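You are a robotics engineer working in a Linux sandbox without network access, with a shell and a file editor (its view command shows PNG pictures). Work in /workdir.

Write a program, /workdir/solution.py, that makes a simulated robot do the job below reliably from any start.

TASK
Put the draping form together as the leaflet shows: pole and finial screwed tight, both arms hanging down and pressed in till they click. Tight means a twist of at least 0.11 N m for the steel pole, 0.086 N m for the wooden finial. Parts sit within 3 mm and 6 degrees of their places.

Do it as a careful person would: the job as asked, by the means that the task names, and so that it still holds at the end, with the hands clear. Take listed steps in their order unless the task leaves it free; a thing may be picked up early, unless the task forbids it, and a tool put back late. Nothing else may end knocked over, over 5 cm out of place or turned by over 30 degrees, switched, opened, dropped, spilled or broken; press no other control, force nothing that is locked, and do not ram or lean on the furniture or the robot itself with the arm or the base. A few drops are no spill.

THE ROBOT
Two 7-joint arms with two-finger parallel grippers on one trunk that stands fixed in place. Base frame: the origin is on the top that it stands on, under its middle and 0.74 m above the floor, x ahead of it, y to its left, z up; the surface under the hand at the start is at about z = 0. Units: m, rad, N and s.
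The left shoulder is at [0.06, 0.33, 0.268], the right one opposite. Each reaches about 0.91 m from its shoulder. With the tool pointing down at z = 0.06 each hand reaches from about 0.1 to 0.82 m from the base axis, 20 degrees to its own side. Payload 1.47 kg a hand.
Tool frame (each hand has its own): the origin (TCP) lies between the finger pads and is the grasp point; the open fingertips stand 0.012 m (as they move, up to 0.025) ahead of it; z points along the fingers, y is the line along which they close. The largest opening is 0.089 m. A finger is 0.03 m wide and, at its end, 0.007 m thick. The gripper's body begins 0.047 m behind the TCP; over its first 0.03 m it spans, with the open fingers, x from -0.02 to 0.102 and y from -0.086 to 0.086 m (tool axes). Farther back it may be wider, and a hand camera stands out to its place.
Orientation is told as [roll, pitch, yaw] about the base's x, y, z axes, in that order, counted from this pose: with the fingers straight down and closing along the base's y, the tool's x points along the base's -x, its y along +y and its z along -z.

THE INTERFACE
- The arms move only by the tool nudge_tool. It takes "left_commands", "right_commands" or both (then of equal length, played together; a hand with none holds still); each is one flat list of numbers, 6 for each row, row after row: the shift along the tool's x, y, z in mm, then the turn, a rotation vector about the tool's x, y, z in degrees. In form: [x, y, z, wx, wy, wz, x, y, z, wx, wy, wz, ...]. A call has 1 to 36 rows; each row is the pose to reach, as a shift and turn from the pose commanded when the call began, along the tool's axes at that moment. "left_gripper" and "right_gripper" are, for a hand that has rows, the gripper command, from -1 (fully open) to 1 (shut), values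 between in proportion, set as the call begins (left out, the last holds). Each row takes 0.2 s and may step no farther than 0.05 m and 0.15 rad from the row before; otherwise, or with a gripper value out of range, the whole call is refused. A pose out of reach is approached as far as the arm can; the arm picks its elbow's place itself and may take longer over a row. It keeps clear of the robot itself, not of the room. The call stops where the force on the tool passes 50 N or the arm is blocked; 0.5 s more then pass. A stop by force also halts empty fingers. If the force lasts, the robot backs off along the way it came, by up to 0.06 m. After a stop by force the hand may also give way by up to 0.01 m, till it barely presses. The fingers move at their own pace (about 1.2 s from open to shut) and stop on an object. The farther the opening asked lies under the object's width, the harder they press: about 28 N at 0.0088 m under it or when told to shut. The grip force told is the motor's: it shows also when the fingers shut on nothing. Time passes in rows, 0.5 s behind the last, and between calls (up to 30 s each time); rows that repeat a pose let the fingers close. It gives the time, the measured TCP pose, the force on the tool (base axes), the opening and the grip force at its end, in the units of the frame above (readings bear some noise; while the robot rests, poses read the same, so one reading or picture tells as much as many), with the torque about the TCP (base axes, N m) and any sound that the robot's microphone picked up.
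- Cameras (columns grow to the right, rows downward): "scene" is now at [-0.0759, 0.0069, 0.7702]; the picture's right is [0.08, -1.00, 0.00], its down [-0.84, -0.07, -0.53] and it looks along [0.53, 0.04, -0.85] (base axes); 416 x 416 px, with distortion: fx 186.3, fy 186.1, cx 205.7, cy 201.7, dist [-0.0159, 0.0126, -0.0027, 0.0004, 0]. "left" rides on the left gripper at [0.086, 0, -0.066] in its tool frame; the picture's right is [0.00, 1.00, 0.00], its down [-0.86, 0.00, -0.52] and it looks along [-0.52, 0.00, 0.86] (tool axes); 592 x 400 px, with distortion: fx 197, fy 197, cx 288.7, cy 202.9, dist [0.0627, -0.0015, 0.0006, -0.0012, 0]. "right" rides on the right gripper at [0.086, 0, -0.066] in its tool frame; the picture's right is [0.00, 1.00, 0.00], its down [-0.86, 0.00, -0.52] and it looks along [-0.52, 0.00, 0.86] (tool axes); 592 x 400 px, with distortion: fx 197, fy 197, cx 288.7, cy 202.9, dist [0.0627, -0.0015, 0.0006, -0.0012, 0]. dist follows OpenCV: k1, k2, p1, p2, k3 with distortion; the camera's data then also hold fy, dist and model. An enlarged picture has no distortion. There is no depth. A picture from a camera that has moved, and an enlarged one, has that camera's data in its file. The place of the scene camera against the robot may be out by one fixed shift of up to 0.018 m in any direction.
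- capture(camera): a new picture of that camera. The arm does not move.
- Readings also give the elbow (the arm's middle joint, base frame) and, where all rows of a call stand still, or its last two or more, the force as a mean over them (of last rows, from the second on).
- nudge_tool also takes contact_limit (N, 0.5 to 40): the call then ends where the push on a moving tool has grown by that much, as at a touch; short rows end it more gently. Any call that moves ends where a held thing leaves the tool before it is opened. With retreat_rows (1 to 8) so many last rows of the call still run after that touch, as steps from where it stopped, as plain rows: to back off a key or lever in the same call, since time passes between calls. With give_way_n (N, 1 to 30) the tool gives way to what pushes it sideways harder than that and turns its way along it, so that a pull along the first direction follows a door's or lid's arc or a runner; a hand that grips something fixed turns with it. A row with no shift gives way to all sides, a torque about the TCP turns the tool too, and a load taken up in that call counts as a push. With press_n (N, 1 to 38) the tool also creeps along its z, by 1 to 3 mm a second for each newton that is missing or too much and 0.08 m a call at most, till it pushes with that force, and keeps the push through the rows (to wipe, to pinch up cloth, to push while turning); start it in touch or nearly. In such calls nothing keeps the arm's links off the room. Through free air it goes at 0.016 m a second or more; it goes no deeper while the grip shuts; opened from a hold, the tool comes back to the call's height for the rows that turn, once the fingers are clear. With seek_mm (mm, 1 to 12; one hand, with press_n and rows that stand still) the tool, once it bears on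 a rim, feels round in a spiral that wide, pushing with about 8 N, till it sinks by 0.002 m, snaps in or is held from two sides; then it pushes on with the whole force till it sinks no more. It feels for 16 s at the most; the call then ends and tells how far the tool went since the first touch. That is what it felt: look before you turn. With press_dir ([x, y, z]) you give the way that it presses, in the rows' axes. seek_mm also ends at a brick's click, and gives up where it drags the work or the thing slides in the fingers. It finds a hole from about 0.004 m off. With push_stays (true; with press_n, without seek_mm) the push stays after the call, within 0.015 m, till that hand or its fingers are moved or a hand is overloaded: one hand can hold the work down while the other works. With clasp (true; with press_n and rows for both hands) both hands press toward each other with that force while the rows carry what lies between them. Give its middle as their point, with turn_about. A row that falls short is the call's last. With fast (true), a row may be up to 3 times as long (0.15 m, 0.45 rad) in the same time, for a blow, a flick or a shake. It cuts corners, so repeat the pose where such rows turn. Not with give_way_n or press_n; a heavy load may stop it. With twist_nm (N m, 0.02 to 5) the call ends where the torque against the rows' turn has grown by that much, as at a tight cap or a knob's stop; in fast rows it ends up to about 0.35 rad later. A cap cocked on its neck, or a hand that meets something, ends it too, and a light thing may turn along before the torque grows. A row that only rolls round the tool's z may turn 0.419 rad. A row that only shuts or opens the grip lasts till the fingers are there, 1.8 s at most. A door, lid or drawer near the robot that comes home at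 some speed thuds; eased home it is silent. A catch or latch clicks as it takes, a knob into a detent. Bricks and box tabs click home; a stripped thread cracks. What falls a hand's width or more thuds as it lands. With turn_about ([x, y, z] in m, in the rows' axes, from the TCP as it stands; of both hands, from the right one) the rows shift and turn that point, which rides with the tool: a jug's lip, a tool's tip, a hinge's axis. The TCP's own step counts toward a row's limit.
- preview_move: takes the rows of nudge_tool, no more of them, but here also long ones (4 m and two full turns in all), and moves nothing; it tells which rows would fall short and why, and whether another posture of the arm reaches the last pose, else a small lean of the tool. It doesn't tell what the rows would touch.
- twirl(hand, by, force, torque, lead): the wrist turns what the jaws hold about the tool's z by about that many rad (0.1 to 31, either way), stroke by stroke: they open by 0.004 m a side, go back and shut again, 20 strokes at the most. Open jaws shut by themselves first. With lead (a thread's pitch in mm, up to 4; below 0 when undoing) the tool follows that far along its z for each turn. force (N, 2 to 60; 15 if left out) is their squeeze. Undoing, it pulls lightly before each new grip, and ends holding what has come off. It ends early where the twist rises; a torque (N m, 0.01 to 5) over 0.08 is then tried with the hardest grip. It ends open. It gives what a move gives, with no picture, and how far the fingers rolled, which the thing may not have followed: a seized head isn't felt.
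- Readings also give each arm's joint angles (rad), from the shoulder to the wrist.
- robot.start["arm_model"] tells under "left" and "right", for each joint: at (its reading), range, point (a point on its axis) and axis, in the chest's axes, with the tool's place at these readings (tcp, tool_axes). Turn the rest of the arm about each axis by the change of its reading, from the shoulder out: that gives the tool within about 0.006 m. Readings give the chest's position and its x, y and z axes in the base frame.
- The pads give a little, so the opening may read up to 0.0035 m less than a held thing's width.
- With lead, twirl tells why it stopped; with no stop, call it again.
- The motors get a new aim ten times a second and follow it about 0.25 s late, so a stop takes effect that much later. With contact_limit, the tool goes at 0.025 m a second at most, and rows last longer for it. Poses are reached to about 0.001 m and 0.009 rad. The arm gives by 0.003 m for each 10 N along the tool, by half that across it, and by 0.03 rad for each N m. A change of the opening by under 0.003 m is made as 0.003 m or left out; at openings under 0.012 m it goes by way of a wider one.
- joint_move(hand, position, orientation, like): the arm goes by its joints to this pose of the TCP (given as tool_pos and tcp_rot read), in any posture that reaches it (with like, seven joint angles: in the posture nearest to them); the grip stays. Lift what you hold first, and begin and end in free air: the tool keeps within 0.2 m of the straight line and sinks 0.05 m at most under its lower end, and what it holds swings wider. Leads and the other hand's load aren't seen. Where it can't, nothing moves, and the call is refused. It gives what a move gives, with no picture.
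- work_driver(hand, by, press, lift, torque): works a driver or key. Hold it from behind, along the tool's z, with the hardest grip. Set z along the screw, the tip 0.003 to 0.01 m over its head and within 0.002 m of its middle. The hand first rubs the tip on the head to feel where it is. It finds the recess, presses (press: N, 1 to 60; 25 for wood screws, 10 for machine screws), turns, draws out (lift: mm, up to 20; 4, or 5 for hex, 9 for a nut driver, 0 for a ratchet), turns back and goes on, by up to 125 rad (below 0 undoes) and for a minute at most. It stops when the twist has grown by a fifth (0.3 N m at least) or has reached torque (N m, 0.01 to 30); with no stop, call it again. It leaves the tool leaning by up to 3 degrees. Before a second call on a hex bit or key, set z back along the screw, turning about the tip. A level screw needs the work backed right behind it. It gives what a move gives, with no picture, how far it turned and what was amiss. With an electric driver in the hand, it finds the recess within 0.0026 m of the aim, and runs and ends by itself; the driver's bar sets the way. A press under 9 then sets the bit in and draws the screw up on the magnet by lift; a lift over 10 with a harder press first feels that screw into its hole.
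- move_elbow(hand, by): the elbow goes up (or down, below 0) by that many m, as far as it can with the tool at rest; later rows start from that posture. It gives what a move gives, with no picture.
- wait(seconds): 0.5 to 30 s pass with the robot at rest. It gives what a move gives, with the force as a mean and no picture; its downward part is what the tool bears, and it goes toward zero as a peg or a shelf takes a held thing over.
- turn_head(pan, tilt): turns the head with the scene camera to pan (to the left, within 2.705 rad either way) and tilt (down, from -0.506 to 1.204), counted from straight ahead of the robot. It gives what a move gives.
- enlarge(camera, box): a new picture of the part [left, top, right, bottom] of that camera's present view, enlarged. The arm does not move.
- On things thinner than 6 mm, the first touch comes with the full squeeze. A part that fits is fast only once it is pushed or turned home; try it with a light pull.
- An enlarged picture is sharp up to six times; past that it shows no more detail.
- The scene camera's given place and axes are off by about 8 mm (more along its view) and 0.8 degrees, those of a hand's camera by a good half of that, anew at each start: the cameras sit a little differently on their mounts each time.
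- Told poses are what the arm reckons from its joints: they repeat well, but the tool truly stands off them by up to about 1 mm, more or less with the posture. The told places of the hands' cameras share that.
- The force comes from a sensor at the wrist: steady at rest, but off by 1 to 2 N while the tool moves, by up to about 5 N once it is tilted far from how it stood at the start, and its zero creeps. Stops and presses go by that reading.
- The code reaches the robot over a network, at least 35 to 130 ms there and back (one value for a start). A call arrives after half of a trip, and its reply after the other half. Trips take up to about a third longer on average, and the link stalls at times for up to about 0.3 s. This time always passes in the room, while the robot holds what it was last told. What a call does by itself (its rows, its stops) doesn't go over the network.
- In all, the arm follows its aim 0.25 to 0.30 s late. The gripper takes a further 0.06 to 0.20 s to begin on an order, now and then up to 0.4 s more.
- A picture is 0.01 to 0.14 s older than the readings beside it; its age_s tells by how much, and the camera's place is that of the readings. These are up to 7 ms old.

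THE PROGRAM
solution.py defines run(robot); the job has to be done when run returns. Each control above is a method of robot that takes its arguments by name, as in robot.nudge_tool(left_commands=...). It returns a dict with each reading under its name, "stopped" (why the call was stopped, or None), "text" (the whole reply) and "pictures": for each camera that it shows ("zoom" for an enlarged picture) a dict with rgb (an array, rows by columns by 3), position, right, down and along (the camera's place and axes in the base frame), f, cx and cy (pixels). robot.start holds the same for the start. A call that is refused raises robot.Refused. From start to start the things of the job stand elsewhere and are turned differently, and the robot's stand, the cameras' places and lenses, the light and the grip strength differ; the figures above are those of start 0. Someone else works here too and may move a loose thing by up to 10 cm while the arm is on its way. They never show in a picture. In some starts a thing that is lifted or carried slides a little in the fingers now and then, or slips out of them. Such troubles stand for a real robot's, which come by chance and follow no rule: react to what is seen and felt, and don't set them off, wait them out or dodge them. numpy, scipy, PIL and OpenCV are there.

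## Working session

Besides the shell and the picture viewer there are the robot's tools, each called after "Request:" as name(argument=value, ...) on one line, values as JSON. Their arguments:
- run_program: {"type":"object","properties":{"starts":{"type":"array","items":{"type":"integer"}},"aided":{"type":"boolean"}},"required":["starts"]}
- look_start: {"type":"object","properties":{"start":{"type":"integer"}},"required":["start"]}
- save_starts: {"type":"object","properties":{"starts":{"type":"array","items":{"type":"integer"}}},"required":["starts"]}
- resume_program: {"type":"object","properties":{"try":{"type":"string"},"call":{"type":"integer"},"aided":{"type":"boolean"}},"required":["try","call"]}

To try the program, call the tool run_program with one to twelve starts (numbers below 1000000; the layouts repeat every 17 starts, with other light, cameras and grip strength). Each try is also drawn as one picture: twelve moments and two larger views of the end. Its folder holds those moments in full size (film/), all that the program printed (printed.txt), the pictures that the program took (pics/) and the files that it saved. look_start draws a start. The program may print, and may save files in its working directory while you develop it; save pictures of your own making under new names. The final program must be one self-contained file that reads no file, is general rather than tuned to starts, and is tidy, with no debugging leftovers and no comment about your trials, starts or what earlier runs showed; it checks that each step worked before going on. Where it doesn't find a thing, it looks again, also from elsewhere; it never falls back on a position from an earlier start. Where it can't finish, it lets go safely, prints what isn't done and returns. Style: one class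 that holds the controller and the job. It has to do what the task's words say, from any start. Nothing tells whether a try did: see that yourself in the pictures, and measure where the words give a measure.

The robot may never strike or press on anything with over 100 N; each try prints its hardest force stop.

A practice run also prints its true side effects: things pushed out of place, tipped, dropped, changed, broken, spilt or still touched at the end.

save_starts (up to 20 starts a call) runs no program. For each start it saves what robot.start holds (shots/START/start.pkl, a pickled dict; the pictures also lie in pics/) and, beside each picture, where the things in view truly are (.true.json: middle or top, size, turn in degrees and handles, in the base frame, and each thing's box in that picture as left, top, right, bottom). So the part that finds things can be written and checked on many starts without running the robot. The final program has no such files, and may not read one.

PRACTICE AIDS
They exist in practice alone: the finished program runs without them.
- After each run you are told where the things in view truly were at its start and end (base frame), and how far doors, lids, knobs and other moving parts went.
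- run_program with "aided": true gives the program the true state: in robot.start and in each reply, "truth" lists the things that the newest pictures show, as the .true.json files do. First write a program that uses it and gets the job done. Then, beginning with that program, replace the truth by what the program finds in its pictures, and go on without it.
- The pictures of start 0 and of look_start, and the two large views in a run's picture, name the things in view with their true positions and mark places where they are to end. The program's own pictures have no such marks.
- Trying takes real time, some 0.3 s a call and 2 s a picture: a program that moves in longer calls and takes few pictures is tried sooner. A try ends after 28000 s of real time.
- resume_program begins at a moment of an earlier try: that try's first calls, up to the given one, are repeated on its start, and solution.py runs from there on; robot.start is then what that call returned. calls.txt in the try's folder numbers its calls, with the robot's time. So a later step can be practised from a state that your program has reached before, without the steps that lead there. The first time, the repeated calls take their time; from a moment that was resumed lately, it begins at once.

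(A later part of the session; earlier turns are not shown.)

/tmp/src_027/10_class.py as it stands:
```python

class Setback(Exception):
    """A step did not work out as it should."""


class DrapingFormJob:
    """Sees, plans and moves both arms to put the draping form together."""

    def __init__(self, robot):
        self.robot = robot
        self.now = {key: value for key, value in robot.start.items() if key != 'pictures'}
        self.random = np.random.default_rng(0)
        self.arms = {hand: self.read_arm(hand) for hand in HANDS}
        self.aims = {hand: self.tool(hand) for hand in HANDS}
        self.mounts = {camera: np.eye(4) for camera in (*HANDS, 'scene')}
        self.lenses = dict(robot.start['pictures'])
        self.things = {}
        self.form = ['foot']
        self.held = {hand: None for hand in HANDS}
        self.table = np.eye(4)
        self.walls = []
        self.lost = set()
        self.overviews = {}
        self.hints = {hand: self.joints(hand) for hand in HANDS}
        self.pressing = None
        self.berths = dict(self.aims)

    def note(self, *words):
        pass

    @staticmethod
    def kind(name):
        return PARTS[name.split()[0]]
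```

```bash
cd /workdir; cat src/00_head.py src/05_shapes.py src/07_parts.py src/10_class.py src/20_robot.py
```

```text
"""Puts the draping form together: pole, pincushion, cage, torso, neck plate, finial and both arms."""
from types import SimpleNamespace

import cv2
import numpy as np
from scipy import ndimage
from scipy.spatial.transform import Rotation

HANDS = ('left', 'right')
OTHER = {'left': 'right', 'right': 'left'}
X, Y, Z = np.eye(3)
DEG = np.pi / 180
MM = 1e-3
FULL_OPENING = 0.089
PLAY = 0.012


# Poses are 4 x 4 matrices; lengths are in metres and angles in radians.

def unit(vector):
    vector = np.asarray(vector, float)
    return vector / np.maximum(np.linalg.norm(vector, axis=-1, keepdims=True), 1e-12)


def shift(*offset):
    pose = np.eye(4)
    pose[:3, 3] = offset[0] if len(offset) == 1 else offset
    return pose


def turn(rotation_vector):
    pose = np.eye(4)
    pose[:3, :3] = Rotation.from_rotvec(np.array(rotation_vector, float)).as_matrix()
    return pose


def frame(origin, z_axis, y_hint):
    """The pose with this origin and z axis whose y axis lies nearest to the hint."""
    pose = shift(origin)
    pose[:3, 2] = unit(z_axis)
    pose[:3, 0] = unit(np.cross(y_hint, pose[:3, 2]))
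    pose[:3, 1] = np.cross(pose[:3, 2], pose[:3, 0])
    return pose


def inverse(pose):
    return np.linalg.inv(pose)


def place(pose, points):
    return np.asarray(points, float) @ pose[:3, :3].T + pose[:3, 3]


def rotation_vector(pose):
    return Rotation.from_matrix(pose[..., :3, :3]).as_rotvec()


def heading(angle):
    return np.array([np.cos(angle), np.sin(angle), 0.0])


def bearing(vector):
    return float(np.arctan2(vector[1], vector[0]))


def roll_pitch_yaw(pose):
    yaw = bearing(pose[:3, 0])
    rest = turn(-Z * yaw) @ pose
    return [bearing((rest[1, 1], -rest[1, 2])), bearing((rest[0, 0], -rest[2, 0])), yaw]


def angle_between(first, second):
    return float(np.arccos(np.clip(unit(first) @ unit(second), -1, 1)))


def blend(first, second, share):
    """The pose that share of the straight way from the first pose to the second."""
    step = inverse(first) @ second
    return first @ shift(step[:3, 3] * share) @ turn(rotation_vector(step) * share)


def cylinder(low, high, radius, pose=np.eye(4)):
    """A solid for collision checks: its pose, half sizes and the rounding of its upright edges."""
    return pose @ shift(0, 0, (low + high) / 2), (0, 0, (high - low) / 2), radius


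def box(low, high, pose=np.eye(4)):
    low, high = np.array(low, float), np.array(high, float)
    return pose @ shift((low + high) / 2), tuple((high - low) / 2), 0


def fingertip_reach(opening):
    """How far the fingertips stand ahead of the TCP; they swing forward as they close."""
    return 0.012 + 0.055 * (np.sqrt(1 - ((opening / 2 - 0.009) / 0.055) ** 2) - 0.764)


FINGERS_DOWN = np.diag([-1.0, 1.0, -1.0, 1.0])
HAND_CAMERA = frame((0.086, 0, -0.066), (-0.5183, 0, 0.8552), (-0.8552, 0, -0.5183))

# The right arm as balls (link, x, y, z, radius), stretched upward and counted from its shoulder.
ARM_BALLS = np.array([
    (0, 0, 0, -.24, .064), (0, 0, 0, -.16, .052), (1, 0, 0, -.08, .052), (1, 0, 0, 0, .06), (1, 0, .05, 0, .055),
    (2, 0, .097, 0, .058), (2, 0, .097, .06, .052), (2, 0, .095, .125, .056), (2, 0, .05, .135, .048),
    (2, 0, 0, .15, .052), (3, .005, 0, .22, .05), (3, .0525, 0, .293, .058), (4, .0525, -.075, .293, .056),
    (4, .015, -.08, .345, .05), (4, -.025, -.07, .39, .053), (4, -.025, 0, .41, .052), (5, -.025, 0, .47, .048),
    (5, -.025, -.005, .525, .048), (5, -.025, -.05, .575, .04), (5, -.025, -.06, .6355, .042),
    (6, -.025, 0, .6355, .047), (6, -.065, 0, .655, .05), (6, -.101, 0, .635, .047), (6, -.101, 0, .69, .045)])

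# The gripper's body, camera and fittings as balls (x, y, z, radius) in the tool frame.
HAND_BALLS = np.array(
    [(0, y, -.067, .027) for y in (-.028, 0, .028)] + [(0, y, -.098, .033) for y in (-.022, .022)]
    + [(0, y, -.132, .038) for y in (-.014, .014)] + [(0, y, -.165, .04) for y in (-.012, .012)]
    + [(.091, 0, -.08, .019), (.07, 0, -.096, .011), (.05, 0, -.11, .012)]
    + [(-.044, y, z, .015) for y in (-.008, .008) for z in (-.088, -.107)])

# The post that carries the head.
POST = [cylinder(0, .09, .055), box((-.16, -.036, .08), (.062, .036, .11)),
        box((-.018, -.018, 0), (.018, .018, .66), shift(0, 0, .1) @ turn(-Y * 13.5 * DEG)),
        box((-.22, -.08, .68), (-.04, .08, .86))]



def loft(rings, crease=30 * DEG):
    """A skin over closed rings of points: its triangles, and its edges with the normals on either side."""
    rings = np.asarray(rings, float)
    after = np.roll(rings, -1, axis=1)
    normals = unit(np.cross(after[1:] - rings[:-1], rings[1:] - after[:-1]))
    triangles = np.concatenate([np.stack([rings[:-1], after[:-1], after[1:]], 2),
                                np.stack([rings[:-1], after[1:], rings[1:]], 2)]).reshape(-1, 3, 3)
    edges = np.concatenate([np.stack([rings[1:-1], after[1:-1], normals[:-1], normals[1:]], 2),
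                            np.stack([rings[:-1], rings[1:], np.roll(normals, 1, axis=1), normals], 2)]).reshape(-1, 4, 3)
    return SimpleNamespace(triangles=triangles, edges=edges,
                           sharp=(edges[:, 2] * edges[:, 3]).sum(axis=1) < np.cos(crease))


def lathe(profile, pose=np.eye(4), sides=32, crease=30 * DEG):
    """A turned shape from (radius, height) pairs in mm, listed from the bottom outward and up."""
    angles = np.arange(sides) * 2 * np.pi / sides
    return loft([place(pose, np.c_[radius * np.cos(angles), radius * np.sin(angles), np.full(sides, height)] * MM)
                 for radius, height in profile], crease)


def slab(low, high, pose=np.eye(4)):
    """A box between two corners given in mm."""
    corners = np.array([(low[0], low[1]), (high[0], low[1]), (high[0], high[1]), (low[0], high[1])], float)
    middle = np.tile(corners.mean(axis=0), (4, 1))
    return loft([place(pose, np.c_[ring, np.full(4, height)] * MM)
                 for ring, height in ((middle, low[2]), (corners, low[2]), (corners, high[2]), (middle, high[2]))])


def joined(*skins):
    return SimpleNamespace(**{field: np.concatenate([getattr(skin, field) for skin in skins])
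                              for field in ('triangles', 'edges', 'sharp')})

def moved(skin, pose):
    edges = np.concatenate([place(pose, skin.edges[:, :2]), skin.edges[:, 2:] @ pose[:3, :3].T], axis=1)
    return SimpleNamespace(triangles=place(pose, skin.triangles), edges=edges, sharp=skin.sharp)


def rod(start, end, radius):
    start, end = np.array(start, float), np.array(end, float)
    length = np.linalg.norm(end - start)
    return lathe([(radius, 0), (radius, length)], frame(start * MM, end - start, (.3, 1, 0)), sides=6, crease=np.pi)


def hoop(radius, height, across, upward, sides=32):
    angles = np.arange(10) * np.pi / 4
    return lathe(np.c_[radius + across * np.cos(angles), height + upward * np.sin(angles)], sides=sides, crease=np.pi)


def torso_body():
    """The torso's skin: oval sections with the bust on the side of -y."""
    angles = np.arange(36) * np.pi / 18
    rings = []
    for z, width, depth in (
            (0, 0, 0), (0, 55.8, 39.4), (20, 57.7, 40.7), (40, 54.2, 37.9), (60, 48.1, 33.3), (85, 39.8, 27.1),
            (100, 40.1, 27.8), (120, 44.5, 31), (131, 46.9, 32.6), (142, 48.8, 34.2), (153, 50.2, 34.9),
            (165, 51.7, 32.9), (185, 52.3, 26.4), (200, 50.8, 21.5), (209, 39, 18.6), (215, 24.6, 18.4),
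            (221, 18, 17.9), (230, 17.3, 17.3), (245.3, 17, 17), (245.3, 0, 0)):
        x, y = width * np.cos(angles), depth * np.sin(angles)
        bust = 12.6 * np.exp(-((np.abs(x) - 20.2) / 14.75) ** 2 - ((z - 142.7) / 17.55) ** 2)
        rings.append(np.c_[x, y - bust * (y < 0), np.full(len(x), z)] * MM)
    return loft(rings, 50 * DEG)


def circle_of_balls(count, distance, height, radius):
    return [(*(distance * heading(2 * np.pi * index / count) + height * Z), radius) for index in range(count)]


def part(skins, solids, balls=(), colour='steel', grain=3, rests=(np.eye(4),), period=360):
    """A thing: its looks, its solids for keeping clear of it, and balls round it for when it is carried.

    The grain is how finely it is searched for, in mm. It can come to rest in the attitudes of rests, and
    upright it looks the same again after a turn by the period, in degrees."""
    skin = joined(*skins)
    points = np.unique(skin.triangles.reshape(-1, 3).round(4), axis=0)
    first, second, third = skin.triangles.transpose(1, 0, 2)
    areas = np.linalg.norm(np.cross(second - first, third - first), axis=1)
    random = np.random.default_rng(0)
    chosen = skin.triangles[random.choice(len(areas), 48, p=areas / areas.sum())]
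    middle = (points.min(axis=0) + points.max(axis=0)) / 2
    return SimpleNamespace(
        skin=skin, solids=solids, balls=balls, colour=colour, grain=grain * MM, rests=rests, period=period * DEG,
        points=points, middle=middle, radius=np.linalg.norm(points - middle, axis=1).max(),
        samples=np.einsum('nk,nka->na', random.dirichlet((1, 1, 1), 48), chosen))


def tipped(*angles):
    return [turn(Y * angle * DEG) for angle in angles]


# Colours as the logarithms of red over green, blue over green and green, less those of the table; and their spreads.
COLOURS = {
    'table': ((0, 0, -.1), (.055, .035, .45)), 'linen': ((.21, -.28, .1), (.11, .06, .45)),
    'paper': ((.21, -.14, .35), (.055, .04, .3)), 'wood': ((.47, -.36, -.55), (.12, .14, .55)),
    'brass': ((.44, -1.15, -.1), (.14, .28, .7)), 'velvet': ((1.05, 0, -.85), (.25, .13, .5)),
    'iron': ((.15, -.1, -1), (.07, .06, .4)), 'steel': ((.1, -.06, -.4), (.1, .07, .7))}

TABLE_SIZE = np.array([1.4, 0.85])
LEAN = shift(0, -.0965, 0) @ turn(-X * 27 * DEG)
SOCKETS = [turn(Z * side) @ frame((.064, 0, .186), -X, Y) for side in (0, np.pi)]
LIMB = shift(0, 0, -.0129) @ turn(Y * 86.8 * DEG)
PARTS = {
    'foot': part(
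        [lathe([(0, 0), (69.5, 0), (69.5, 6.5), (46.3, 13.6), (20.6, 18.4), (18.3, 22.2), (15.1, 29.7), (0, 29.7)],
               sides=48, crease=50 * DEG), lathe([(4, 29.7), (4, 39), (3, 42.5), (0, 42.5)], sides=16, crease=50 * DEG)],
        [cylinder(0, .012, .07), cylinder(0, .018, .05), cylinder(0, .043, .02)], colour='iron', grain=5, period=0),
    'pole': part(
        [lathe([(0, 0), (12.4, 0), (12.4, 15), (7.5, 15), (7.5, 124.5), (5, 124.5), (5, 202.8), (3.5, 205.3), (0, 205.3)],
               sides=24, crease=50 * DEG)],
        [cylinder(0, .015, .0125), cylinder(0, .125, .0075), cylinder(0, .206, .005)],
        [(0, 0, .01, .014)] + [(0, 0, z, .009) for z in np.arange(.035, .2, .02)], rests=tipped(0, 92.3), period=0),
    'ring': part(
        [lathe([(9, 7), (9, 0), (27.1, 0), (27.1, 7), (9, 7)]), hoop(18.1, 13.4, 9.4, 10.9)],
        [cylinder(0, .024, .0275)], circle_of_balls(8, .016, .012, .013), 'velvet', rests=tipped(0, 180), period=0),
    'cage': part(
        [lathe([(5.6, 70), (5.6, 62.2), (12.1, 62.2), (12.1, 78), (6.8, 78), (5.6, 76.8), (5.6, 70)], sides=24, crease=40 * DEG),
         hoop(46.6, 57.5, 2, 2), hoop(56.8, 1.9, 2, 2)]
        + [rod(inner * heading(angle) + high * Z, outer * heading(angle) + low * Z, 1.9)
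           for angle in np.arange(6) * np.pi / 3 for inner, high, outer, low in ((11, 66.2, 46.6, 57.5), (46.6, 57.5, 56.8, 1.9))],
        [cylinder(0, .03, .059), cylinder(0, .062, .053), cylinder(0, .078, .0125)],
        circle_of_balls(10, .041, .014, .02) + circle_of_balls(8, .033, .046, .02), period=60),
    'plate': part(
        [lathe([(3.5, 4), (3.5, 0), (18.6, 0), (16.5, 8.3), (15.8, 9), (4.1, 9), (3.5, 8.4), (3.5, 4)], crease=35 * DEG)],
        [cylinder(0, .009, .0187)], circle_of_balls(6, .012, .005, .008), 'brass', 2, tipped(0, 180), 0),
    'finial': part(
        [lathe([(3.4, 8), (3.4, 1), (4.1, 0), (9, 0), (9.6, .6), (7, 10.1), (12, 16), (13.55, 23.1), (11.6, 31.1),
                (7, 35.5), (3.85, 38.6), (2, 41.3), (0, 41.8)], crease=42 * DEG)],
        [cylinder(0, .042, .007), cylinder(0, .01, .0096), cylinder(.014, .034, .0136)],
        [(0, 0, .006, .011), (0, 0, .025, .017)], 'wood', 2, tipped(0, 80, 133), 0),
    'torso': part(
        [torso_body(), lathe([(2.9, 245.3), (2.9, 260.5), (1.6, 262), (0, 262)], sides=12, crease=60 * DEG)]
        + [lathe([(0, 8), (4.25, 8), (4.25, 1), (5, 0), (13.6, 0), (14.2, 2), (16.5, 8), (16.5, 22)], socket) for socket in SOCKETS],
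        [(shift(0, 0, .03), (.017, 0, .03), .041), (shift(0, 0, .09), (.014, 0, .03), .033),
         (shift(0, -.005, .145), (.014, 0, .027), .041), (shift(0, 0, .191), (.042, 0, .02), .028),
         cylinder(.2, .246, .0185), cylinder(.24, .262, .003)],
        [(x, 0, z, radius) for side in (-1, 1) for x, z, radius in (
            (side * .02, .04, .042), (side * .012, .09, .033), (side * .015, .14, .045), (side * .04, .187, .03))]
        + [(0, 0, .232, .023)] + [(1.7 * x, y, z, r) for x, y, z, r in circle_of_balls(8, .024, .014, .018)],
        'linen', 6),
    'arm': part(
        [lathe([(0, -169), (6.85, -169), (9.6, -130), (10.75, -105), (10.5, -85), (12.05, -45), (13.2, -15), (13.2, 2),
                (11.4, 9), (7.7, 13), (0, 15.8)], LIMB, sides=24, crease=50 * DEG),
         lathe([(10.8, -4.1), (10.8, 0), (4, 0), (4, 7.7), (2.8, 9.1), (0, 9.1)], sides=20, crease=50 * DEG)],
        [cylinder(-.085, .016, .0133, LIMB), cylinder(-.169, -.085, .011, LIMB), cylinder(-.004, .009, .006)],
        [(*place(LIMB, (0, 0, z)), .014) for z in np.linspace(-.16, .003, 9)] + [(0, 0, .003, .008)], 'linen', 5,
        [turn(Y * -2.1 * DEG) @ turn(X * roll * DEG) @ turn(Y * 3.2 * DEG) for roll in (-30, 30)]),
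    'block': part([slab((-60, -35, 0), (60, 35, 16))], [box((-.06, -.035, 0), (.06, .035, .0145)),
                                                       box((-.04, -.01, 0), (.045, .01, .03))], colour='wood', grain=4, period=180),
    'leaflet': part([slab((-210, 0, 0), (210, 2, 297), LEAN)],
                    [box((-.21, 0, 0), (.21, .02, .297), LEAN), box((-.21, .02, 0), (.21, .097, .22))],
                    colour='paper', grain=14),
    'outline': SimpleNamespace(solids=[cylinder(0, .39, .072), cylinder(0, .47, .02)]),
}
THINGS = ('foot', 'leaflet', 'torso', 'block', 'pole', 'cage', 'ring', 'finial', 'plate', 'arm 1', 'arm 2')
ORDER = ('pole', 'ring', 'cage', 'torso', 'plate', 'finial', 'arm 1', 'arm 2')
TOP_HEAVY = ('pole', 'torso')
VANTAGES = (('scene', None), ('left', (.2, .08, 0)), ('left', (.25, .32, 0)), ('left', (.45, .1, 0)),
            ('right', (.2, -.15, 0)), ('right', (.45, -.25, 0)))

# Where a part that lies on its side is held to tip it up: height along its axis, width, and depth behind the fingertips.
TIPPING = {'finial': (.023, .027, .006), 'pole': (.08, .015, .005)}


AROUND = np.arange(24) * np.pi / 12


def grip(height, width, depth, tilt=0, aside=0, turns=AROUND, penalty=0, at=np.eye(4)):
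    """Ways to hold a thing, from all the sides in turns, at a point that lies depth behind the fingertips.

    The hand leans by tilt, camera up if that is positive; aside moves the point along the pads to their lower edge."""
< truncated lines 292-543 >
....lost) + 0.016
            solids += [('unseen', box((.25, -.9, 0), (.9, .9, height))), ('unseen', box((.05, -.11, 0), (.9, .11, height)))]
        for name, pose in {**self.things, **(things or {})}.items():
            if pose is not None:
                solids += [(name, (pose @ local, half, rounding)) for local, half, rounding in self.kind(name).solids]
        return SimpleNamespace(names=np.array([name for name, _ in solids]),
                               inward=np.array([inverse(solid[0])[:3] for _, solid in solids], np.float32),
                               halves=np.array([solid[1] for _, solid in solids], np.float32),
                               roundings=np.array([solid[2] for _, solid in solids], np.float32))

    @staticmethod
    def distances(points, scenery):
        """The distance of each point from each solid, below zero inside."""
        flat = np.asarray(points, np.float32).reshape(-1, 3)
        x, y, z = (np.abs(flat @ scenery.inward[:, axis, :3].T + scenery.inward[:, axis, 3]) - scenery.halves[:, axis]
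                   for axis in range(3))
        side = np.sqrt(np.maximum(x, 0) ** 2 + np.maximum(y, 0) ** 2) + np.minimum(np.maximum(x, y), 0)
        side -= scenery.roundings
        outside = np.sqrt(np.maximum(side, 0) ** 2 + np.maximum(z, 0) ** 2)
        return (outside + np.minimum(np.maximum(side, z), 0)).reshape(*np.shape(points)[:-1], -1)

    def situation(self, hand, opening=None, load='as now', touching=(), things=None, other='as now'):
        """What a hand has to keep clear of. Its fingers and load may touch the things named in touching.

        Other gives the balls of the other arm; None stands for as much of it as cannot get out of the way."""
        load = self.held[hand] if isinstance(load, str) else load
        balls, working = self.hand_balls(self.opening(hand) if opening is None else opening, load)
        scenery = self.scenery(things)
        return SimpleNamespace(
            hand=hand, balls=balls, working=working, scenery=scenery, close=bool(touching),
            allowed=100 * np.outer(working, np.isin(scenery.names, touching)).astype(np.float32),
            other=self.standing_balls(OTHER[hand]) if isinstance(other, str) else other or self.column(OTHER[hand]),
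            meeting='hand' in touching, tall=any(name in TOP_HEAVY for name in (*touching[:1], *(load or ())[:1])))

    def column(self, hand):
        """The balls round the part of an arm that stays where it is."""
        return self.arms[hand].balls[:4], ARM_BALLS[:4, 4]

    def hand_room(self, situation, tools):
        """The room that the gripper alone has to spare at each of these poses."""
        balls = situation.balls
        centres = np.einsum('nab,sb->nsa', tools[:, :3, :3], balls[:, :3]) + tools[:, None, :3, 3]
        room = (self.distances(centres, situation.scenery) + situation.allowed).min(axis=2)
        gaps = self.gaps(centres, situation.other[0]) - situation.other[1]
        room = np.minimum(room, gaps.min(axis=2) + 100 * situation.working * situation.meeting - 0.004)
        return (room - balls[:, 3]).min(axis=1) - (0.002 if situation.close else 0.02)

    @staticmethod
    def gaps(first, second):
        square = (first ** 2).sum(-1)[..., None] + (second ** 2).sum(-1)[..., None, :]
        return np.sqrt(np.maximum(square - 2 * first @ np.swapaxes(second, -1, -2), 0))

    def room(self, situation, postures):
        """The room that the whole arm has to spare in each posture, beyond its safety margins."""
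        if len(postures) > 200:
            return np.concatenate([self.room(situation, postures[start:start + 200])
                                   for start in range(0, len(postures), 200)])
        centres, radii, link = self.arm_balls(situation.hand, postures, situation.balls)
        moving = np.flatnonzero((link >= 2) & (link < 8))
        room = self.distances(centres[:, moving], situation.scenery).min(axis=2) - 0.02
        gaps = self.gaps(centres[:, moving], situation.other[0]) - situation.other[1]
        room = np.minimum(room, gaps.min(axis=2) - 0.025)
        room = (room - radii[moving]).min(axis=1)
        inner = np.flatnonzero(link <= 5)
        apart = (link[:, None] - link[inner] >= 3) & ((link[:, None] > 5) | (link[inner] <= 1) | (link[:, None] == 5))
        margin = np.where((link[:, None] == 8) & (link[inner] == 5), 0.005, 0.02)
        own = self.gaps(centres, centres[:, inner]) - radii[:, None] - radii[inner] - margin
        tools = self.links(situation.hand, postures)[:, 8]
        return np.minimum.reduce([room, own[:, apart].min(axis=1), self.hand_room(situation, tools)])

    # ---- Planning ----

    def rate(self, hand, tracks, situations, tries=14):
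        """Finds the best posture for each track, a row of tool poses with one situation for each.

        Gives the postures at the first pose and their costs, which are infinite where no posture can follow."""
        tracks = np.array(tracks)
        best, costs = np.zeros((max(len(tracks), 1), 7)), np.full(max(len(tracks), 1), np.inf)
        if not len(tracks):
            return best, costs
        rooms = np.min([self.hand_room(situation, tracks[:, index]) for index, situation in enumerate(situations)], 0)
        owner = np.flatnonzero(rooms > 0)
        if not len(owner):
            return best, costs
        tries = max(tries, 3 * tries // len(owner))
        postures, owner = self.seeds(hand, tracks[owner, 0], tries).reshape(-1, 7), np.repeat(owner, tries)
        first, worst = None, np.zeros(len(owner))
        limits = self.arms[hand].limits
        for index, situation in enumerate(situations):
            moved, fine, freedom = self.solve(hand, tracks[owner, index], postures, 15 if index else 40)
            if index:
                fine &= np.abs(moved - postures).max(axis=1) < 0.9
            room = np.full(len(owner), -1.0)
            if fine.any():
                room[fine] = self.room(situation, moved[fine])
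            slack = np.minimum(moved - limits[:, 0], limits[:, 1] - moved).min(axis=1)
            worst = np.maximum(worst, 2 * np.maximum(1 - room / 0.03, 0) ** 2 + 6 * np.maximum(0.6 - slack, 0)
                               + 60 * np.maximum(0.07 - freedom, 0) + np.maximum(np.abs(moved[:, 2]) - 1, 0)
                               + 1.5 * (moved[:, 5] < 0))
            keep = (room > 0) & (freedom > 0.02) & ~(situation.tall & (moved[:, 5] < 0.3))
            first = (moved if first is None else first)[keep]
            postures, owner, worst = moved[keep], owner[keep], worst[keep]
            if not len(owner):
                return best, costs
        total = worst + 0.15 * np.abs(first - self.joints(hand)) @ (1.5, 1.5, 1.5, 1, 1, 1, 0.5)
        for index in np.argsort(-total):
            best[owner[index]], costs[owner[index]] = first[index], total[index]
        return best, costs

    def lean(self, hand, postures):
        """For each posture, the turn that would bring a load upright that must not swing in the fingers."""
        if self.held[hand] is None or self.held[hand][0] not in TOP_HEAVY or self.load_pose(hand)[2, 2] < 0.9:
            return np.zeros((len(postures), 3))
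        up = self.links(hand, postures)[:, 8, :3, :3] @ self.held[hand][1][:3, 2]
        return unit(np.cross(up, Z)) * np.arccos(np.clip(up[:, 2:], -1, 1))

    def levelled(self, hand, postures):
        """The nearest postures in which such a load hangs upright."""
        lean = self.lean(hand, postures)
        if not lean.any():
            return postures
        tools = self.links(hand, postures)[:, 8]
        tools[:, :3, :3] = Rotation.from_rotvec(lean).as_matrix() @ tools[:, :3, :3]
        return self.solve(hand, tools, postures, 6)[0]

    def find_path(self, situation, start, goal):
        """A free way through joint space, as a short list of postures; empty if there is none."""
        weights = np.array([0.7, 0.7, 0.55, 0.55, 0.35, 0.35, 0.15])
        ends = np.minimum(self.room(situation, np.array([start, goal])), 0) - 1e-4
        limits = self.arms[situation.hand].limits + (0.2, -0.2)

        def free_part(first, second):
            count = int(np.linalg.norm((second - first) * weights) / 0.015) + 2
            postures = self.levelled(situation.hand, first + np.linspace(0, 1, count)[1:, None] * (second - first))
            least = sum(end * (np.linalg.norm((postures - posture) * weights, axis=1) < 0.12)
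                        for end, posture in zip(ends, (start, goal)))
            blocked = np.flatnonzero((self.room(situation, postures) < least)
                                     | (np.abs(np.diff(postures, axis=0, prepend=[first])).max(axis=1) > 0.5)
                                     | (np.linalg.norm(self.lean(situation.hand, postures), axis=1) > 0.1))
            return postures[:max(blocked[0] - 1, 0)] if len(blocked) else postures, not len(blocked)

        def trace(tree, index):
            return [] if index < 0 else trace(tree, tree[index][1]) + [tree[index][0]]

        def grow(tree, target, longest):
            lengths = np.linalg.norm((np.array([node for node, _ in tree]) - target) * weights, axis=1)
            near = int(lengths.argmin())
            share = min(1, longest / max(lengths[near], 1e-9))
            postures, whole = free_part(tree[near][0], tree[near][0] + share * (target - tree[near][0]))
            if len(postures):
                tree.append((postures[-1], near))
            return len(postures) > 0, whole and share == 1

        if free_part(start, goal)[1]:
            return [start, goal]
        trees = [(start, -1)], [(goal, -1)]
        for attempt in range(500):
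            target = start + self.random.uniform() * (goal - start) + self.random.normal(0, 0.5 + attempt / 200, 7)
            tree, opposite = trees[attempt % 2], trees[1 - attempt % 2]
            if grow(tree, np.clip(target, *limits.T), 0.35)[0] and grow(opposite, tree[-1][0], 9)[1]:
                break
        else:
            return []
        path = trace(trees[0], len(trees[0]) - 1) + trace(trees[1], len(trees[1]) - 1)[::-1][1:]
        for _ in range(2):
            inner = [first + share * (second - first) for first, second in zip(path, path[1:]) for share in (0, 1 / 3, 2 / 3)]
            dense = [path[0], *self.levelled(situation.hand, np.array(inner[1:])), path[-1]]
            path, index = [dense[0]], 0
            while index < len(dense) - 1:
                index = next((far for far in range(len(dense) - 1, index + 1, -1)
                              if free_part(dense[index], dense[far])[1]), index + 1)
                path.append(dense[index])
            path.reverse()
        return path

    def legs(self, hand, first, second):
        """Splits a joint move until the tool stays near the straight line, and its load upright, in each piece."""
        postures = first + np.linspace(0, 1, 13)[:, None] * (second - first)
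        points = self.links(hand, postures)[:, 8, :3, 3]
        stray = np.linalg.norm(points - np.linspace(points[0], points[-1], 13), axis=1).max()
        sink = min(points[0, 2], points[-1, 2]) - points[:, 2].min()
        lean = np.linalg.norm(self.lean(hand, postures), axis=1)
        span = np.abs(second - first).max()
        if span < 0.15 or (stray < 0.1 and sink < 0.025 and span < 1.6 and lean.max() < max(lean[0], lean[-1]) + 0.05):
            return [second]
        middle = self.levelled(hand, postures[6:7])[0]
        return self.legs(hand, first, middle) + self.legs(hand, middle, second)

    def travel(self, hand, posture, goal=None):
        """Takes the arm round all obstacles to a posture; tells whether it got there."""
        for berth in (0.015, 0.04, 0, 0):
            situation = self.situation(hand)
            situation.scenery.roundings += berth
            path = self.find_path(situation, self.joints(hand), posture)
            stops = [stop for first, second in zip(path, path[1:]) for stop in self.legs(hand, first, second)]
            if stops and all(self.swing(hand, stop, goal if stop is stops[-1] else None) for stop in stops):
                return True
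        return False

    def swing(self, hand, posture, pose=None):
        """One joint move; tells whether the arm ended as planned."""
        pose = self.links(hand, posture[None])[0, 8] if pose is None else pose
        try:
            reply = self.call('joint_move', hand=hand, position=pose[:3, 3].tolist(), like=posture.tolist(),
                              orientation=roll_pitch_yaw(pose @ FINGERS_DOWN))
        except self.robot.Refused as refusal:
            self.note('REFUSED', refusal, self.joints(hand), posture)
            return False
        self.aim_at(hand, pose)
        self.berths[hand] = self.aims[hand].copy()
        planned, reached = (self.standing_balls(hand, angles)[0] for angles in (posture, None))
        if reply['stopped'] or np.abs(planned - reached).max() > 0.03: self.note('STRAYED', reply['stopped'], posture, self.joints(hand))
        return not reply['stopped'] and np.abs(planned - reached).max() < 0.03

    def go_to_best(self, hand, tracks, situations, penalties=0):
        """Travels to the first pose of the cheapest track that can be reached and gives its index, or None."""
        postures, costs = self.rate(hand, tracks, situations, 14 if len(tracks) > 60 else 28)
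        costs = costs + penalties
        self.note('  best', hand, len(costs), np.isfinite(costs).sum(), costs.min(), postures[costs.argmin()])
        for index in np.argsort(costs)[:5]:
            if np.isfinite(costs[index]) and self.travel(hand, postures[index], tracks[index][0]):
                return index
        return None

    def track_balls(self, hand, tracks, situations, penalties=0, tries=28):
        """The cost of following the cheapest of the tracks, and the balls of the arm all along it."""
        postures, costs = self.rate(hand, tracks, situations, tries)
        best = np.argmin(costs + penalties)
        if not np.isfinite(costs[best]):
            return np.inf, self.column(hand)
        self.hints[hand] = postures[best]
        postures = self.solve(hand, np.array(tracks[best]), np.tile(postures[best], (len(situations), 1)), 30)[0]
        centres, radii, _ = self.arm_balls(hand, postures, situations[-1].balls)
        return (costs + penalties)[best], (centres.reshape(-1, 3), np.tile(radii, len(postures)))

    def approach(self, hand, tracks, situations, penalties=0):
        """Like go_to_best, after the other hand has made way."""
        for situation in situations:
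            situation.other = self.column(OTHER[hand])
        cost, balls = self.track_balls(hand, tracks, situations, penalties)
        if not np.isfinite(cost):
            return None
        self.park(OTHER[hand], balls)
        for situation in situations:
            situation.other = self.standing_balls(OTHER[hand])
        return self.go_to_best(hand, tracks, situations, penalties)
```

```bash
cd /workdir; sed -n 125,160p src/07_parts.py; cat src/10_class.py; sed -n 1,190p src/20_robot.py
```

```text
AROUND = np.arange(24) * np.pi / 12


def grip(height, width, depth, tilt=0, aside=0, turns=AROUND, penalty=0, at=np.eye(4)):
    """Ways to hold a thing, from all the sides in turns, at a point that lies depth behind the fingertips.

    The hand leans by tilt, camera up if that is positive; aside moves the point along the pads to their lower edge."""
    tool = shift(0, 0, height) @ FINGERS_DOWN @ turn(Y * tilt * DEG) @ shift(
        aside * np.sign(tilt), 0, depth - fingertip_reach(width))
    return SimpleNamespace(tools=np.array([at @ turn(Z * angle) @ tool for angle in turns]), width=width, penalty=penalty)


GRIPS = {
    'pole': [grip(.2053, .010, .038)],
    'collar': [grip(.0105, .025, .005, tilt, .009) for tilt in (-42, -52, 60, 72)],
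    'ring': [grip(.012, .054, .006, -41, .006), grip(.012, .054, .006, 61, .004)],
    'cage': [grip(.0735, .024, .0045, tilt, .008, AROUND[::4]) for tilt in (35, -35, 50)],
    'torso': [grip(.2453, .034, .022)] + [grip(.235, .034, .010, tilt, .004, penalty=1) for tilt in (30, -30)],
    'plate': [grip(.009, .036, .0075)] + [grip(.0045, .036, .001, tilt, .011, penalty=4) for tilt in (25, -25, 40, -40)],
    'finial': [grip(.023, .027, .015)],
    'stop': [grip(.187, 0, 0, side * tilt, -.015 * (tilt < 90), [np.pi * (side < 0)], at=turn(Z * angle) @ shift(.049, 0, 0))
             for tilt in (50, 70, 90) for side in (1, -1) for angle in AROUND if abs(np.sin(angle)) > 0.7],
    'neck': [grip(.2453 - abs(tilt) * 6e-5, .037, .011, tilt, turns=np.array([-90, 90]) * DEG + skew * DEG, penalty=abs(skew) / 15)
             for tilt in (0, 30, -30, 55, -55, 80, -80) for skew in (0, 15, -15, 30, -30)],
    'shoulder': [grip(-.003, .026, .007, side * tilt, -.005 * np.cos(tilt * DEG), [np.pi * (side < 0)], (90 - tilt) / 20,
                      at=frame((0, 0, -.0129), X, Y)) for tilt in (90, 70, 50) for side in (1, -1)],
}

POLE_SHOULDER = 0.1095

# For each part of the stack: what it sits on and how high, and how far above its seat it meets that part's tip.
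SEATS = {'pole': ('foot', .030, .0125), 'ring': ('pole', .015, .1903), 'cage': ('pole', .0623, .0808),
         'torso': ('pole', .1403, .065), 'plate': ('torso', .2453, .0167), 'finial': ('torso', .2543, .0077)}



class Setback(Exception):
    """A step did not work out as it should."""


class DrapingFormJob:
    """Sees, plans and moves both arms to put the draping form together."""

    def __init__(self, robot):
        self.robot = robot
        self.now = {key: value for key, value in robot.start.items() if key != 'pictures'}
        self.random = np.random.default_rng(0)
        self.arms = {hand: self.read_arm(hand) for hand in HANDS}
        self.aims = {hand: self.tool(hand) for hand in HANDS}
        self.mounts = {camera: np.eye(4) for camera in (*HANDS, 'scene')}
        self.lenses = dict(robot.start['pictures'])
        self.things = {}
        self.form = ['foot']
        self.held = {hand: None for hand in HANDS}
        self.table = np.eye(4)
        self.walls = []
        self.lost = set()
        self.overviews = {}
        self.hints = {hand: self.joints(hand) for hand in HANDS}
        self.pressing = None
        self.berths = dict(self.aims)

    def note(self, *words):
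        pass

    @staticmethod
    def kind(name):
        return PARTS[name.split()[0]]

    # ---- Talking to the robot ----

    def call(self, control, **arguments):
        reply = getattr(self.robot, control)(**arguments)
        self.now.update({key: value for key, value in reply.items() if key != 'pictures'})
        for hand, load in self.held.items():
            if load is not None and self.opening(hand) < 0.003:
                self.held[hand], self.aims[hand] = None, self.tool(hand)
                self.things[load[0]] = self.fallen(load[0], self.tool(hand) @ load[1])
                raise Setback(f'the {load[0]} slipped out of the fingers')
        return reply

    def tool(self, hand):
        rotation = np.eye(4)
        rotation[:3, :3] = Rotation.from_euler('xyz', self.now[hand + '_tcp_rot']).as_matrix()
        return shift(self.now[hand + '_tool_pos']) @ rotation @ FINGERS_DOWN

    def joints(self, hand):
        return np.array(self.now[hand + '_joint angles'], float)

    def opening(self, hand):
        return self.now[hand + '_grip_width']

    def force(self, hand):
        return np.array(self.now[hand + '_force'], float)

    def nudge(self, hand, rows, **options):
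        """Plays rows, given as poses in the tool's present frame, and keeps track of where the arm is aimed."""
        numbers = [np.r_[row[:3, 3] / MM, rotation_vector(row) / DEG] for row in rows]
        reply = self.call('nudge_tool', **{hand + '_commands': np.ravel(numbers).tolist()}, **options)
        self.aim_at(hand, self.aims[hand] @ rows[-1])
        if reply['stopped'] or 'press_n' in options:
            self.aims[hand][:3, 3] = self.tool(hand)[:3, 3]
        return reply

    def aim_at(self, hand, pose):
        error = inverse(pose) @ self.tool(hand)
        near = np.linalg.norm(error[:3, 3]) < 0.03 and np.linalg.norm(rotation_vector(error)) < 0.025
        self.aims[hand] = pose.copy() if near else self.tool(hand)
        if np.linalg.norm(error[:3, 3]) > 0.004:
            self.aims[hand][:3, 3] = self.tool(hand)[:3, 3]

    def glide(self, hand, goal, step=0.02, rest=0, **options):
        """Moves the tool straight to a pose; the reply tells whether something stopped it."""
        way = inverse(self.aims[hand]) @ goal
        count = int(np.ceil(max(np.linalg.norm(way[:3, 3]) / step, np.linalg.norm(rotation_vector(way)) / 0.1, 1)))
        rows = [blend(np.eye(4), way, min(index / count, 1)) for index in range(1, count + rest + 1)]
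        while True:
            reply = self.nudge(hand, rows[:36], **options)
            if len(rows) <= 36 or reply['stopped']:
                return reply
            rows = [inverse(rows[35]) @ row for row in rows[36:]]

    def slide(self, hand, offset, **options):
        """Shifts the tool by an offset in the base frame."""
        return self.glide(hand, shift(offset) @ self.aims[hand], **options)

    def slide_both(self, offsets):
        """Shifts both tools at once, each by a small offset in the base frame."""
        reply = self.call('nudge_tool', **{
            hand + '_commands': np.r_[offset @ self.aims[hand][:3, :3] / MM, 0, 0, 0].tolist() * 2
            for hand, offset in offsets.items()})
        for hand, offset in offsets.items():
            self.aims[hand] = shift(offset) @ self.aims[hand]
        return reply

    def rest(self, hand):
        return self.nudge(hand, [np.eye(4)] * 2)

    def steer(self, hand, point, target, slack=0.5 * MM):
        """Brings a point that rides with the tool onto a target, as nearly as the friction in the joints allows."""
        for share in (1, 0.8, 0.6):
            error = target - place(self.tool(hand), point)
            if np.linalg.norm(error) < slack:
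                break
            self.slide(hand, share * error, step=0.01, rest=1)

    def set_opening(self, hand, width):
        command = float(np.clip(1 - 2 * width / FULL_OPENING, -1, 1))
        return self.nudge(hand, [np.eye(4)], **{hand + '_gripper': command})

    # ---- Kinematics ----

    def read_arm(self, hand):
        """The arm's joints as twists about its stretched posture."""
        model = self.now['arm_model'][hand]
        chest = shift(self.now['chest position'])
        chest[:3, :3] = np.array(self.now['chest axes']).T
        tool = shift(model['tcp'])
        tool[:3, :3] = Rotation.from_matrix(np.array(model['tool_axes']).T).as_matrix()
        undo, points, axes, twists = chest, [], [], []
        for point, axis, angle in zip(model['point'], unit(model['axis']), model['at']):
            points.append(place(undo, point))
            axes.append(undo[:3, :3] @ axis)
            undo = undo @ shift(point) @ turn(-angle * axis) @ inverse(shift(point))
            twist = np.zeros((4, 4))
            twist[:3, :3] = np.cross(np.eye(3), axes[-1])
            twist[:3, 3] = np.cross(points[-1], axes[-1])
            twists.append(twist)
        mirror = np.array([1, 1 if hand == 'right' else -1, 1])
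        limits = np.array(model['range'])
        limits[1, 0] = max(limits[1, 0], -1.3)
        return SimpleNamespace(points=np.array(points), axes=np.array(axes), twists=np.array(twists),
                               tool=undo @ tool, limits=limits,
                               balls=points[0] + ARM_BALLS[:, 1:4] * mirror)

    def links(self, hand, postures):
        """For each posture, how each link has moved from the stretched one; the last entry is the tool's pose."""
        arm = self.arms[hand]
        poses = np.empty((len(postures), 9, 4, 4))
        poses[:, 0] = np.eye(4)
        for joint, twist in enumerate(arm.twists):
            angle = postures[:, joint, None, None]
            poses[:, joint + 1] = poses[:, joint] @ (
                np.eye(4) + np.sin(angle) * twist + (1 - np.cos(angle)) * (twist @ twist))
        poses[:, 8] = poses[:, 7] @ arm.tool
        return poses

    def solve(self, hand, goals, postures, rounds):
        """Moves each posture to its goal; gives the postures, which of them arrived and how freely they move."""
        arm = self.arms[hand]
        postures, busy = postures.copy(), np.arange(len(postures))
        freedom = np.zeros(len(postures))
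        for _ in range(rounds):
            poses = self.links(hand, postures[busy])
            tool = poses[:, 8]
            error = np.c_[goals[busy, :3, 3] - tool[:, :3, 3],
                          0.25 * rotation_vector(goals[busy, :3, :3] @ tool[:, :3, :3].transpose(0, 2, 1))]
            axes = np.einsum('njab,jb->nja', poses[:, :7, :3, :3], arm.axes)
            points = np.einsum('njab,jb->nja', poses[:, :7, :3, :3], arm.points) + poses[:, :7, :3, 3]
            jacobian = np.concatenate([np.cross(axes, tool[:, None, :3, 3] - points), 0.25 * axes], axis=2)
            square = jacobian.transpose(0, 2, 1) @ jacobian
            done = np.linalg.norm(error, axis=1) < 3e-4
            if done.any():
                freedom[busy[done]] = np.sqrt(np.maximum(np.linalg.eigvalsh(square[done])[:, 0], 1e-12))
            busy = busy[~done]
            if not len(busy):
                break
            step = (jacobian[~done] @ np.linalg.solve(square[~done] + 4e-4 * np.eye(6), error[~done, :, None]))[..., 0]
            step *= np.minimum(1, 0.5 / np.abs(step).max(axis=1, keepdims=True))
            postures[busy] = np.clip(postures[busy] + step, arm.limits[:, 0] + 0.2, arm.limits[:, 1] - 0.2)
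        return postures, freedom > 0, freedom

    def seeds(self, hand, goals, count):
        """Starting postures for each goal: the present one, the last one planned, and random ones with the elbow up."""
        arm = self.arms[hand]
        wrist = goals[:, :3, 3] - 0.25 * goals[:, :3, 2] - arm.points[0]
        seeds = self.random.uniform((-.9, -.8, -.9, .8, -2.8, -1.2, -2.8), (.9, .8, .9, 2.6, 2.8, 2.6, 2.8),
                                    (len(goals), count, 7))
        seeds[:, :, 0] += np.arctan2(wrist[:, 1], wrist[:, 0])[:, None] * arm.axes[0, 2]
        seeds[:, 0], seeds[:, 1] = self.joints(hand), self.hints[hand]
        return seeds

    # ---- Keeping clear ----

    def hand_balls(self, opening, load=None):
        """Balls round the gripper in the tool frame, and which of them are meant to touch the work."""
        half, tip = opening / 2, fingertip_reach(opening)
        body = [ball for side in (-1, 1) for ball in (
            (0, side * (half + .009), tip - .05, .015), (0, side * (half * .5 + .022), -.046, .016),
            (0, side * (half * .72 + .044), -.05 - half * .3, .012))]
        fingers = [(x, side * (half + y), tip - z, radius) for side in (-1, 1) for x in (-.008, .008)
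                   for y, z, radius in ((.004, .007, .007), (.007, .019, .009), (.007, .033, .009))]
        if load is not None:
            name, grip = load
            balls = np.array(self.kind(name).balls, float)
            fingers += np.c_[place(grip, balls[:, :3]), balls[:, 3]].tolist()
        balls = np.vstack([HAND_BALLS, body, fingers])
        return balls, np.arange(len(balls)) >= len(balls) - len(fingers)

    def arm_balls(self, hand, postures, hand_balls):
        """Centres and radii of all balls of an arm, and the link of each."""
        link = np.r_[ARM_BALLS[:, 0].astype(int), np.full(len(hand_balls), 8)]
        poses = self.links(hand, postures)[:, link]
        local = np.vstack([self.arms[hand].balls, hand_balls[:, :3]])
        centres = np.einsum('nsab,sb->nsa', poses[..., :3, :3], local) + poses[..., :3, 3]
        return centres, np.r_[ARM_BALLS[:, 4], hand_balls[:, 3]], link

    def standing_balls(self, hand, posture=None, balls=None):
        """Centres and radii of an arm's balls, with its load, as it stands now or in the given posture."""
        posture = self.joints(hand) if posture is None else posture
        balls = self.hand_balls(self.opening(hand), self.held[hand])[0] if balls is None else balls
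        centres, radii, _ = self.arm_balls(hand, posture[None], balls)
        return centres[0], radii

    def scenery(self, things=None):
        """All solids as arrays, with the name of the thing that each belongs to."""
        solids = [('room', solid) for solid in POST + self.walls] + [('table', box((-2, -2, -1), (2, 2, 0)))]
        if self.lost:
            height = max(self.kind(name).points[:, 2].max() for name in self.lost) + 0.016
```

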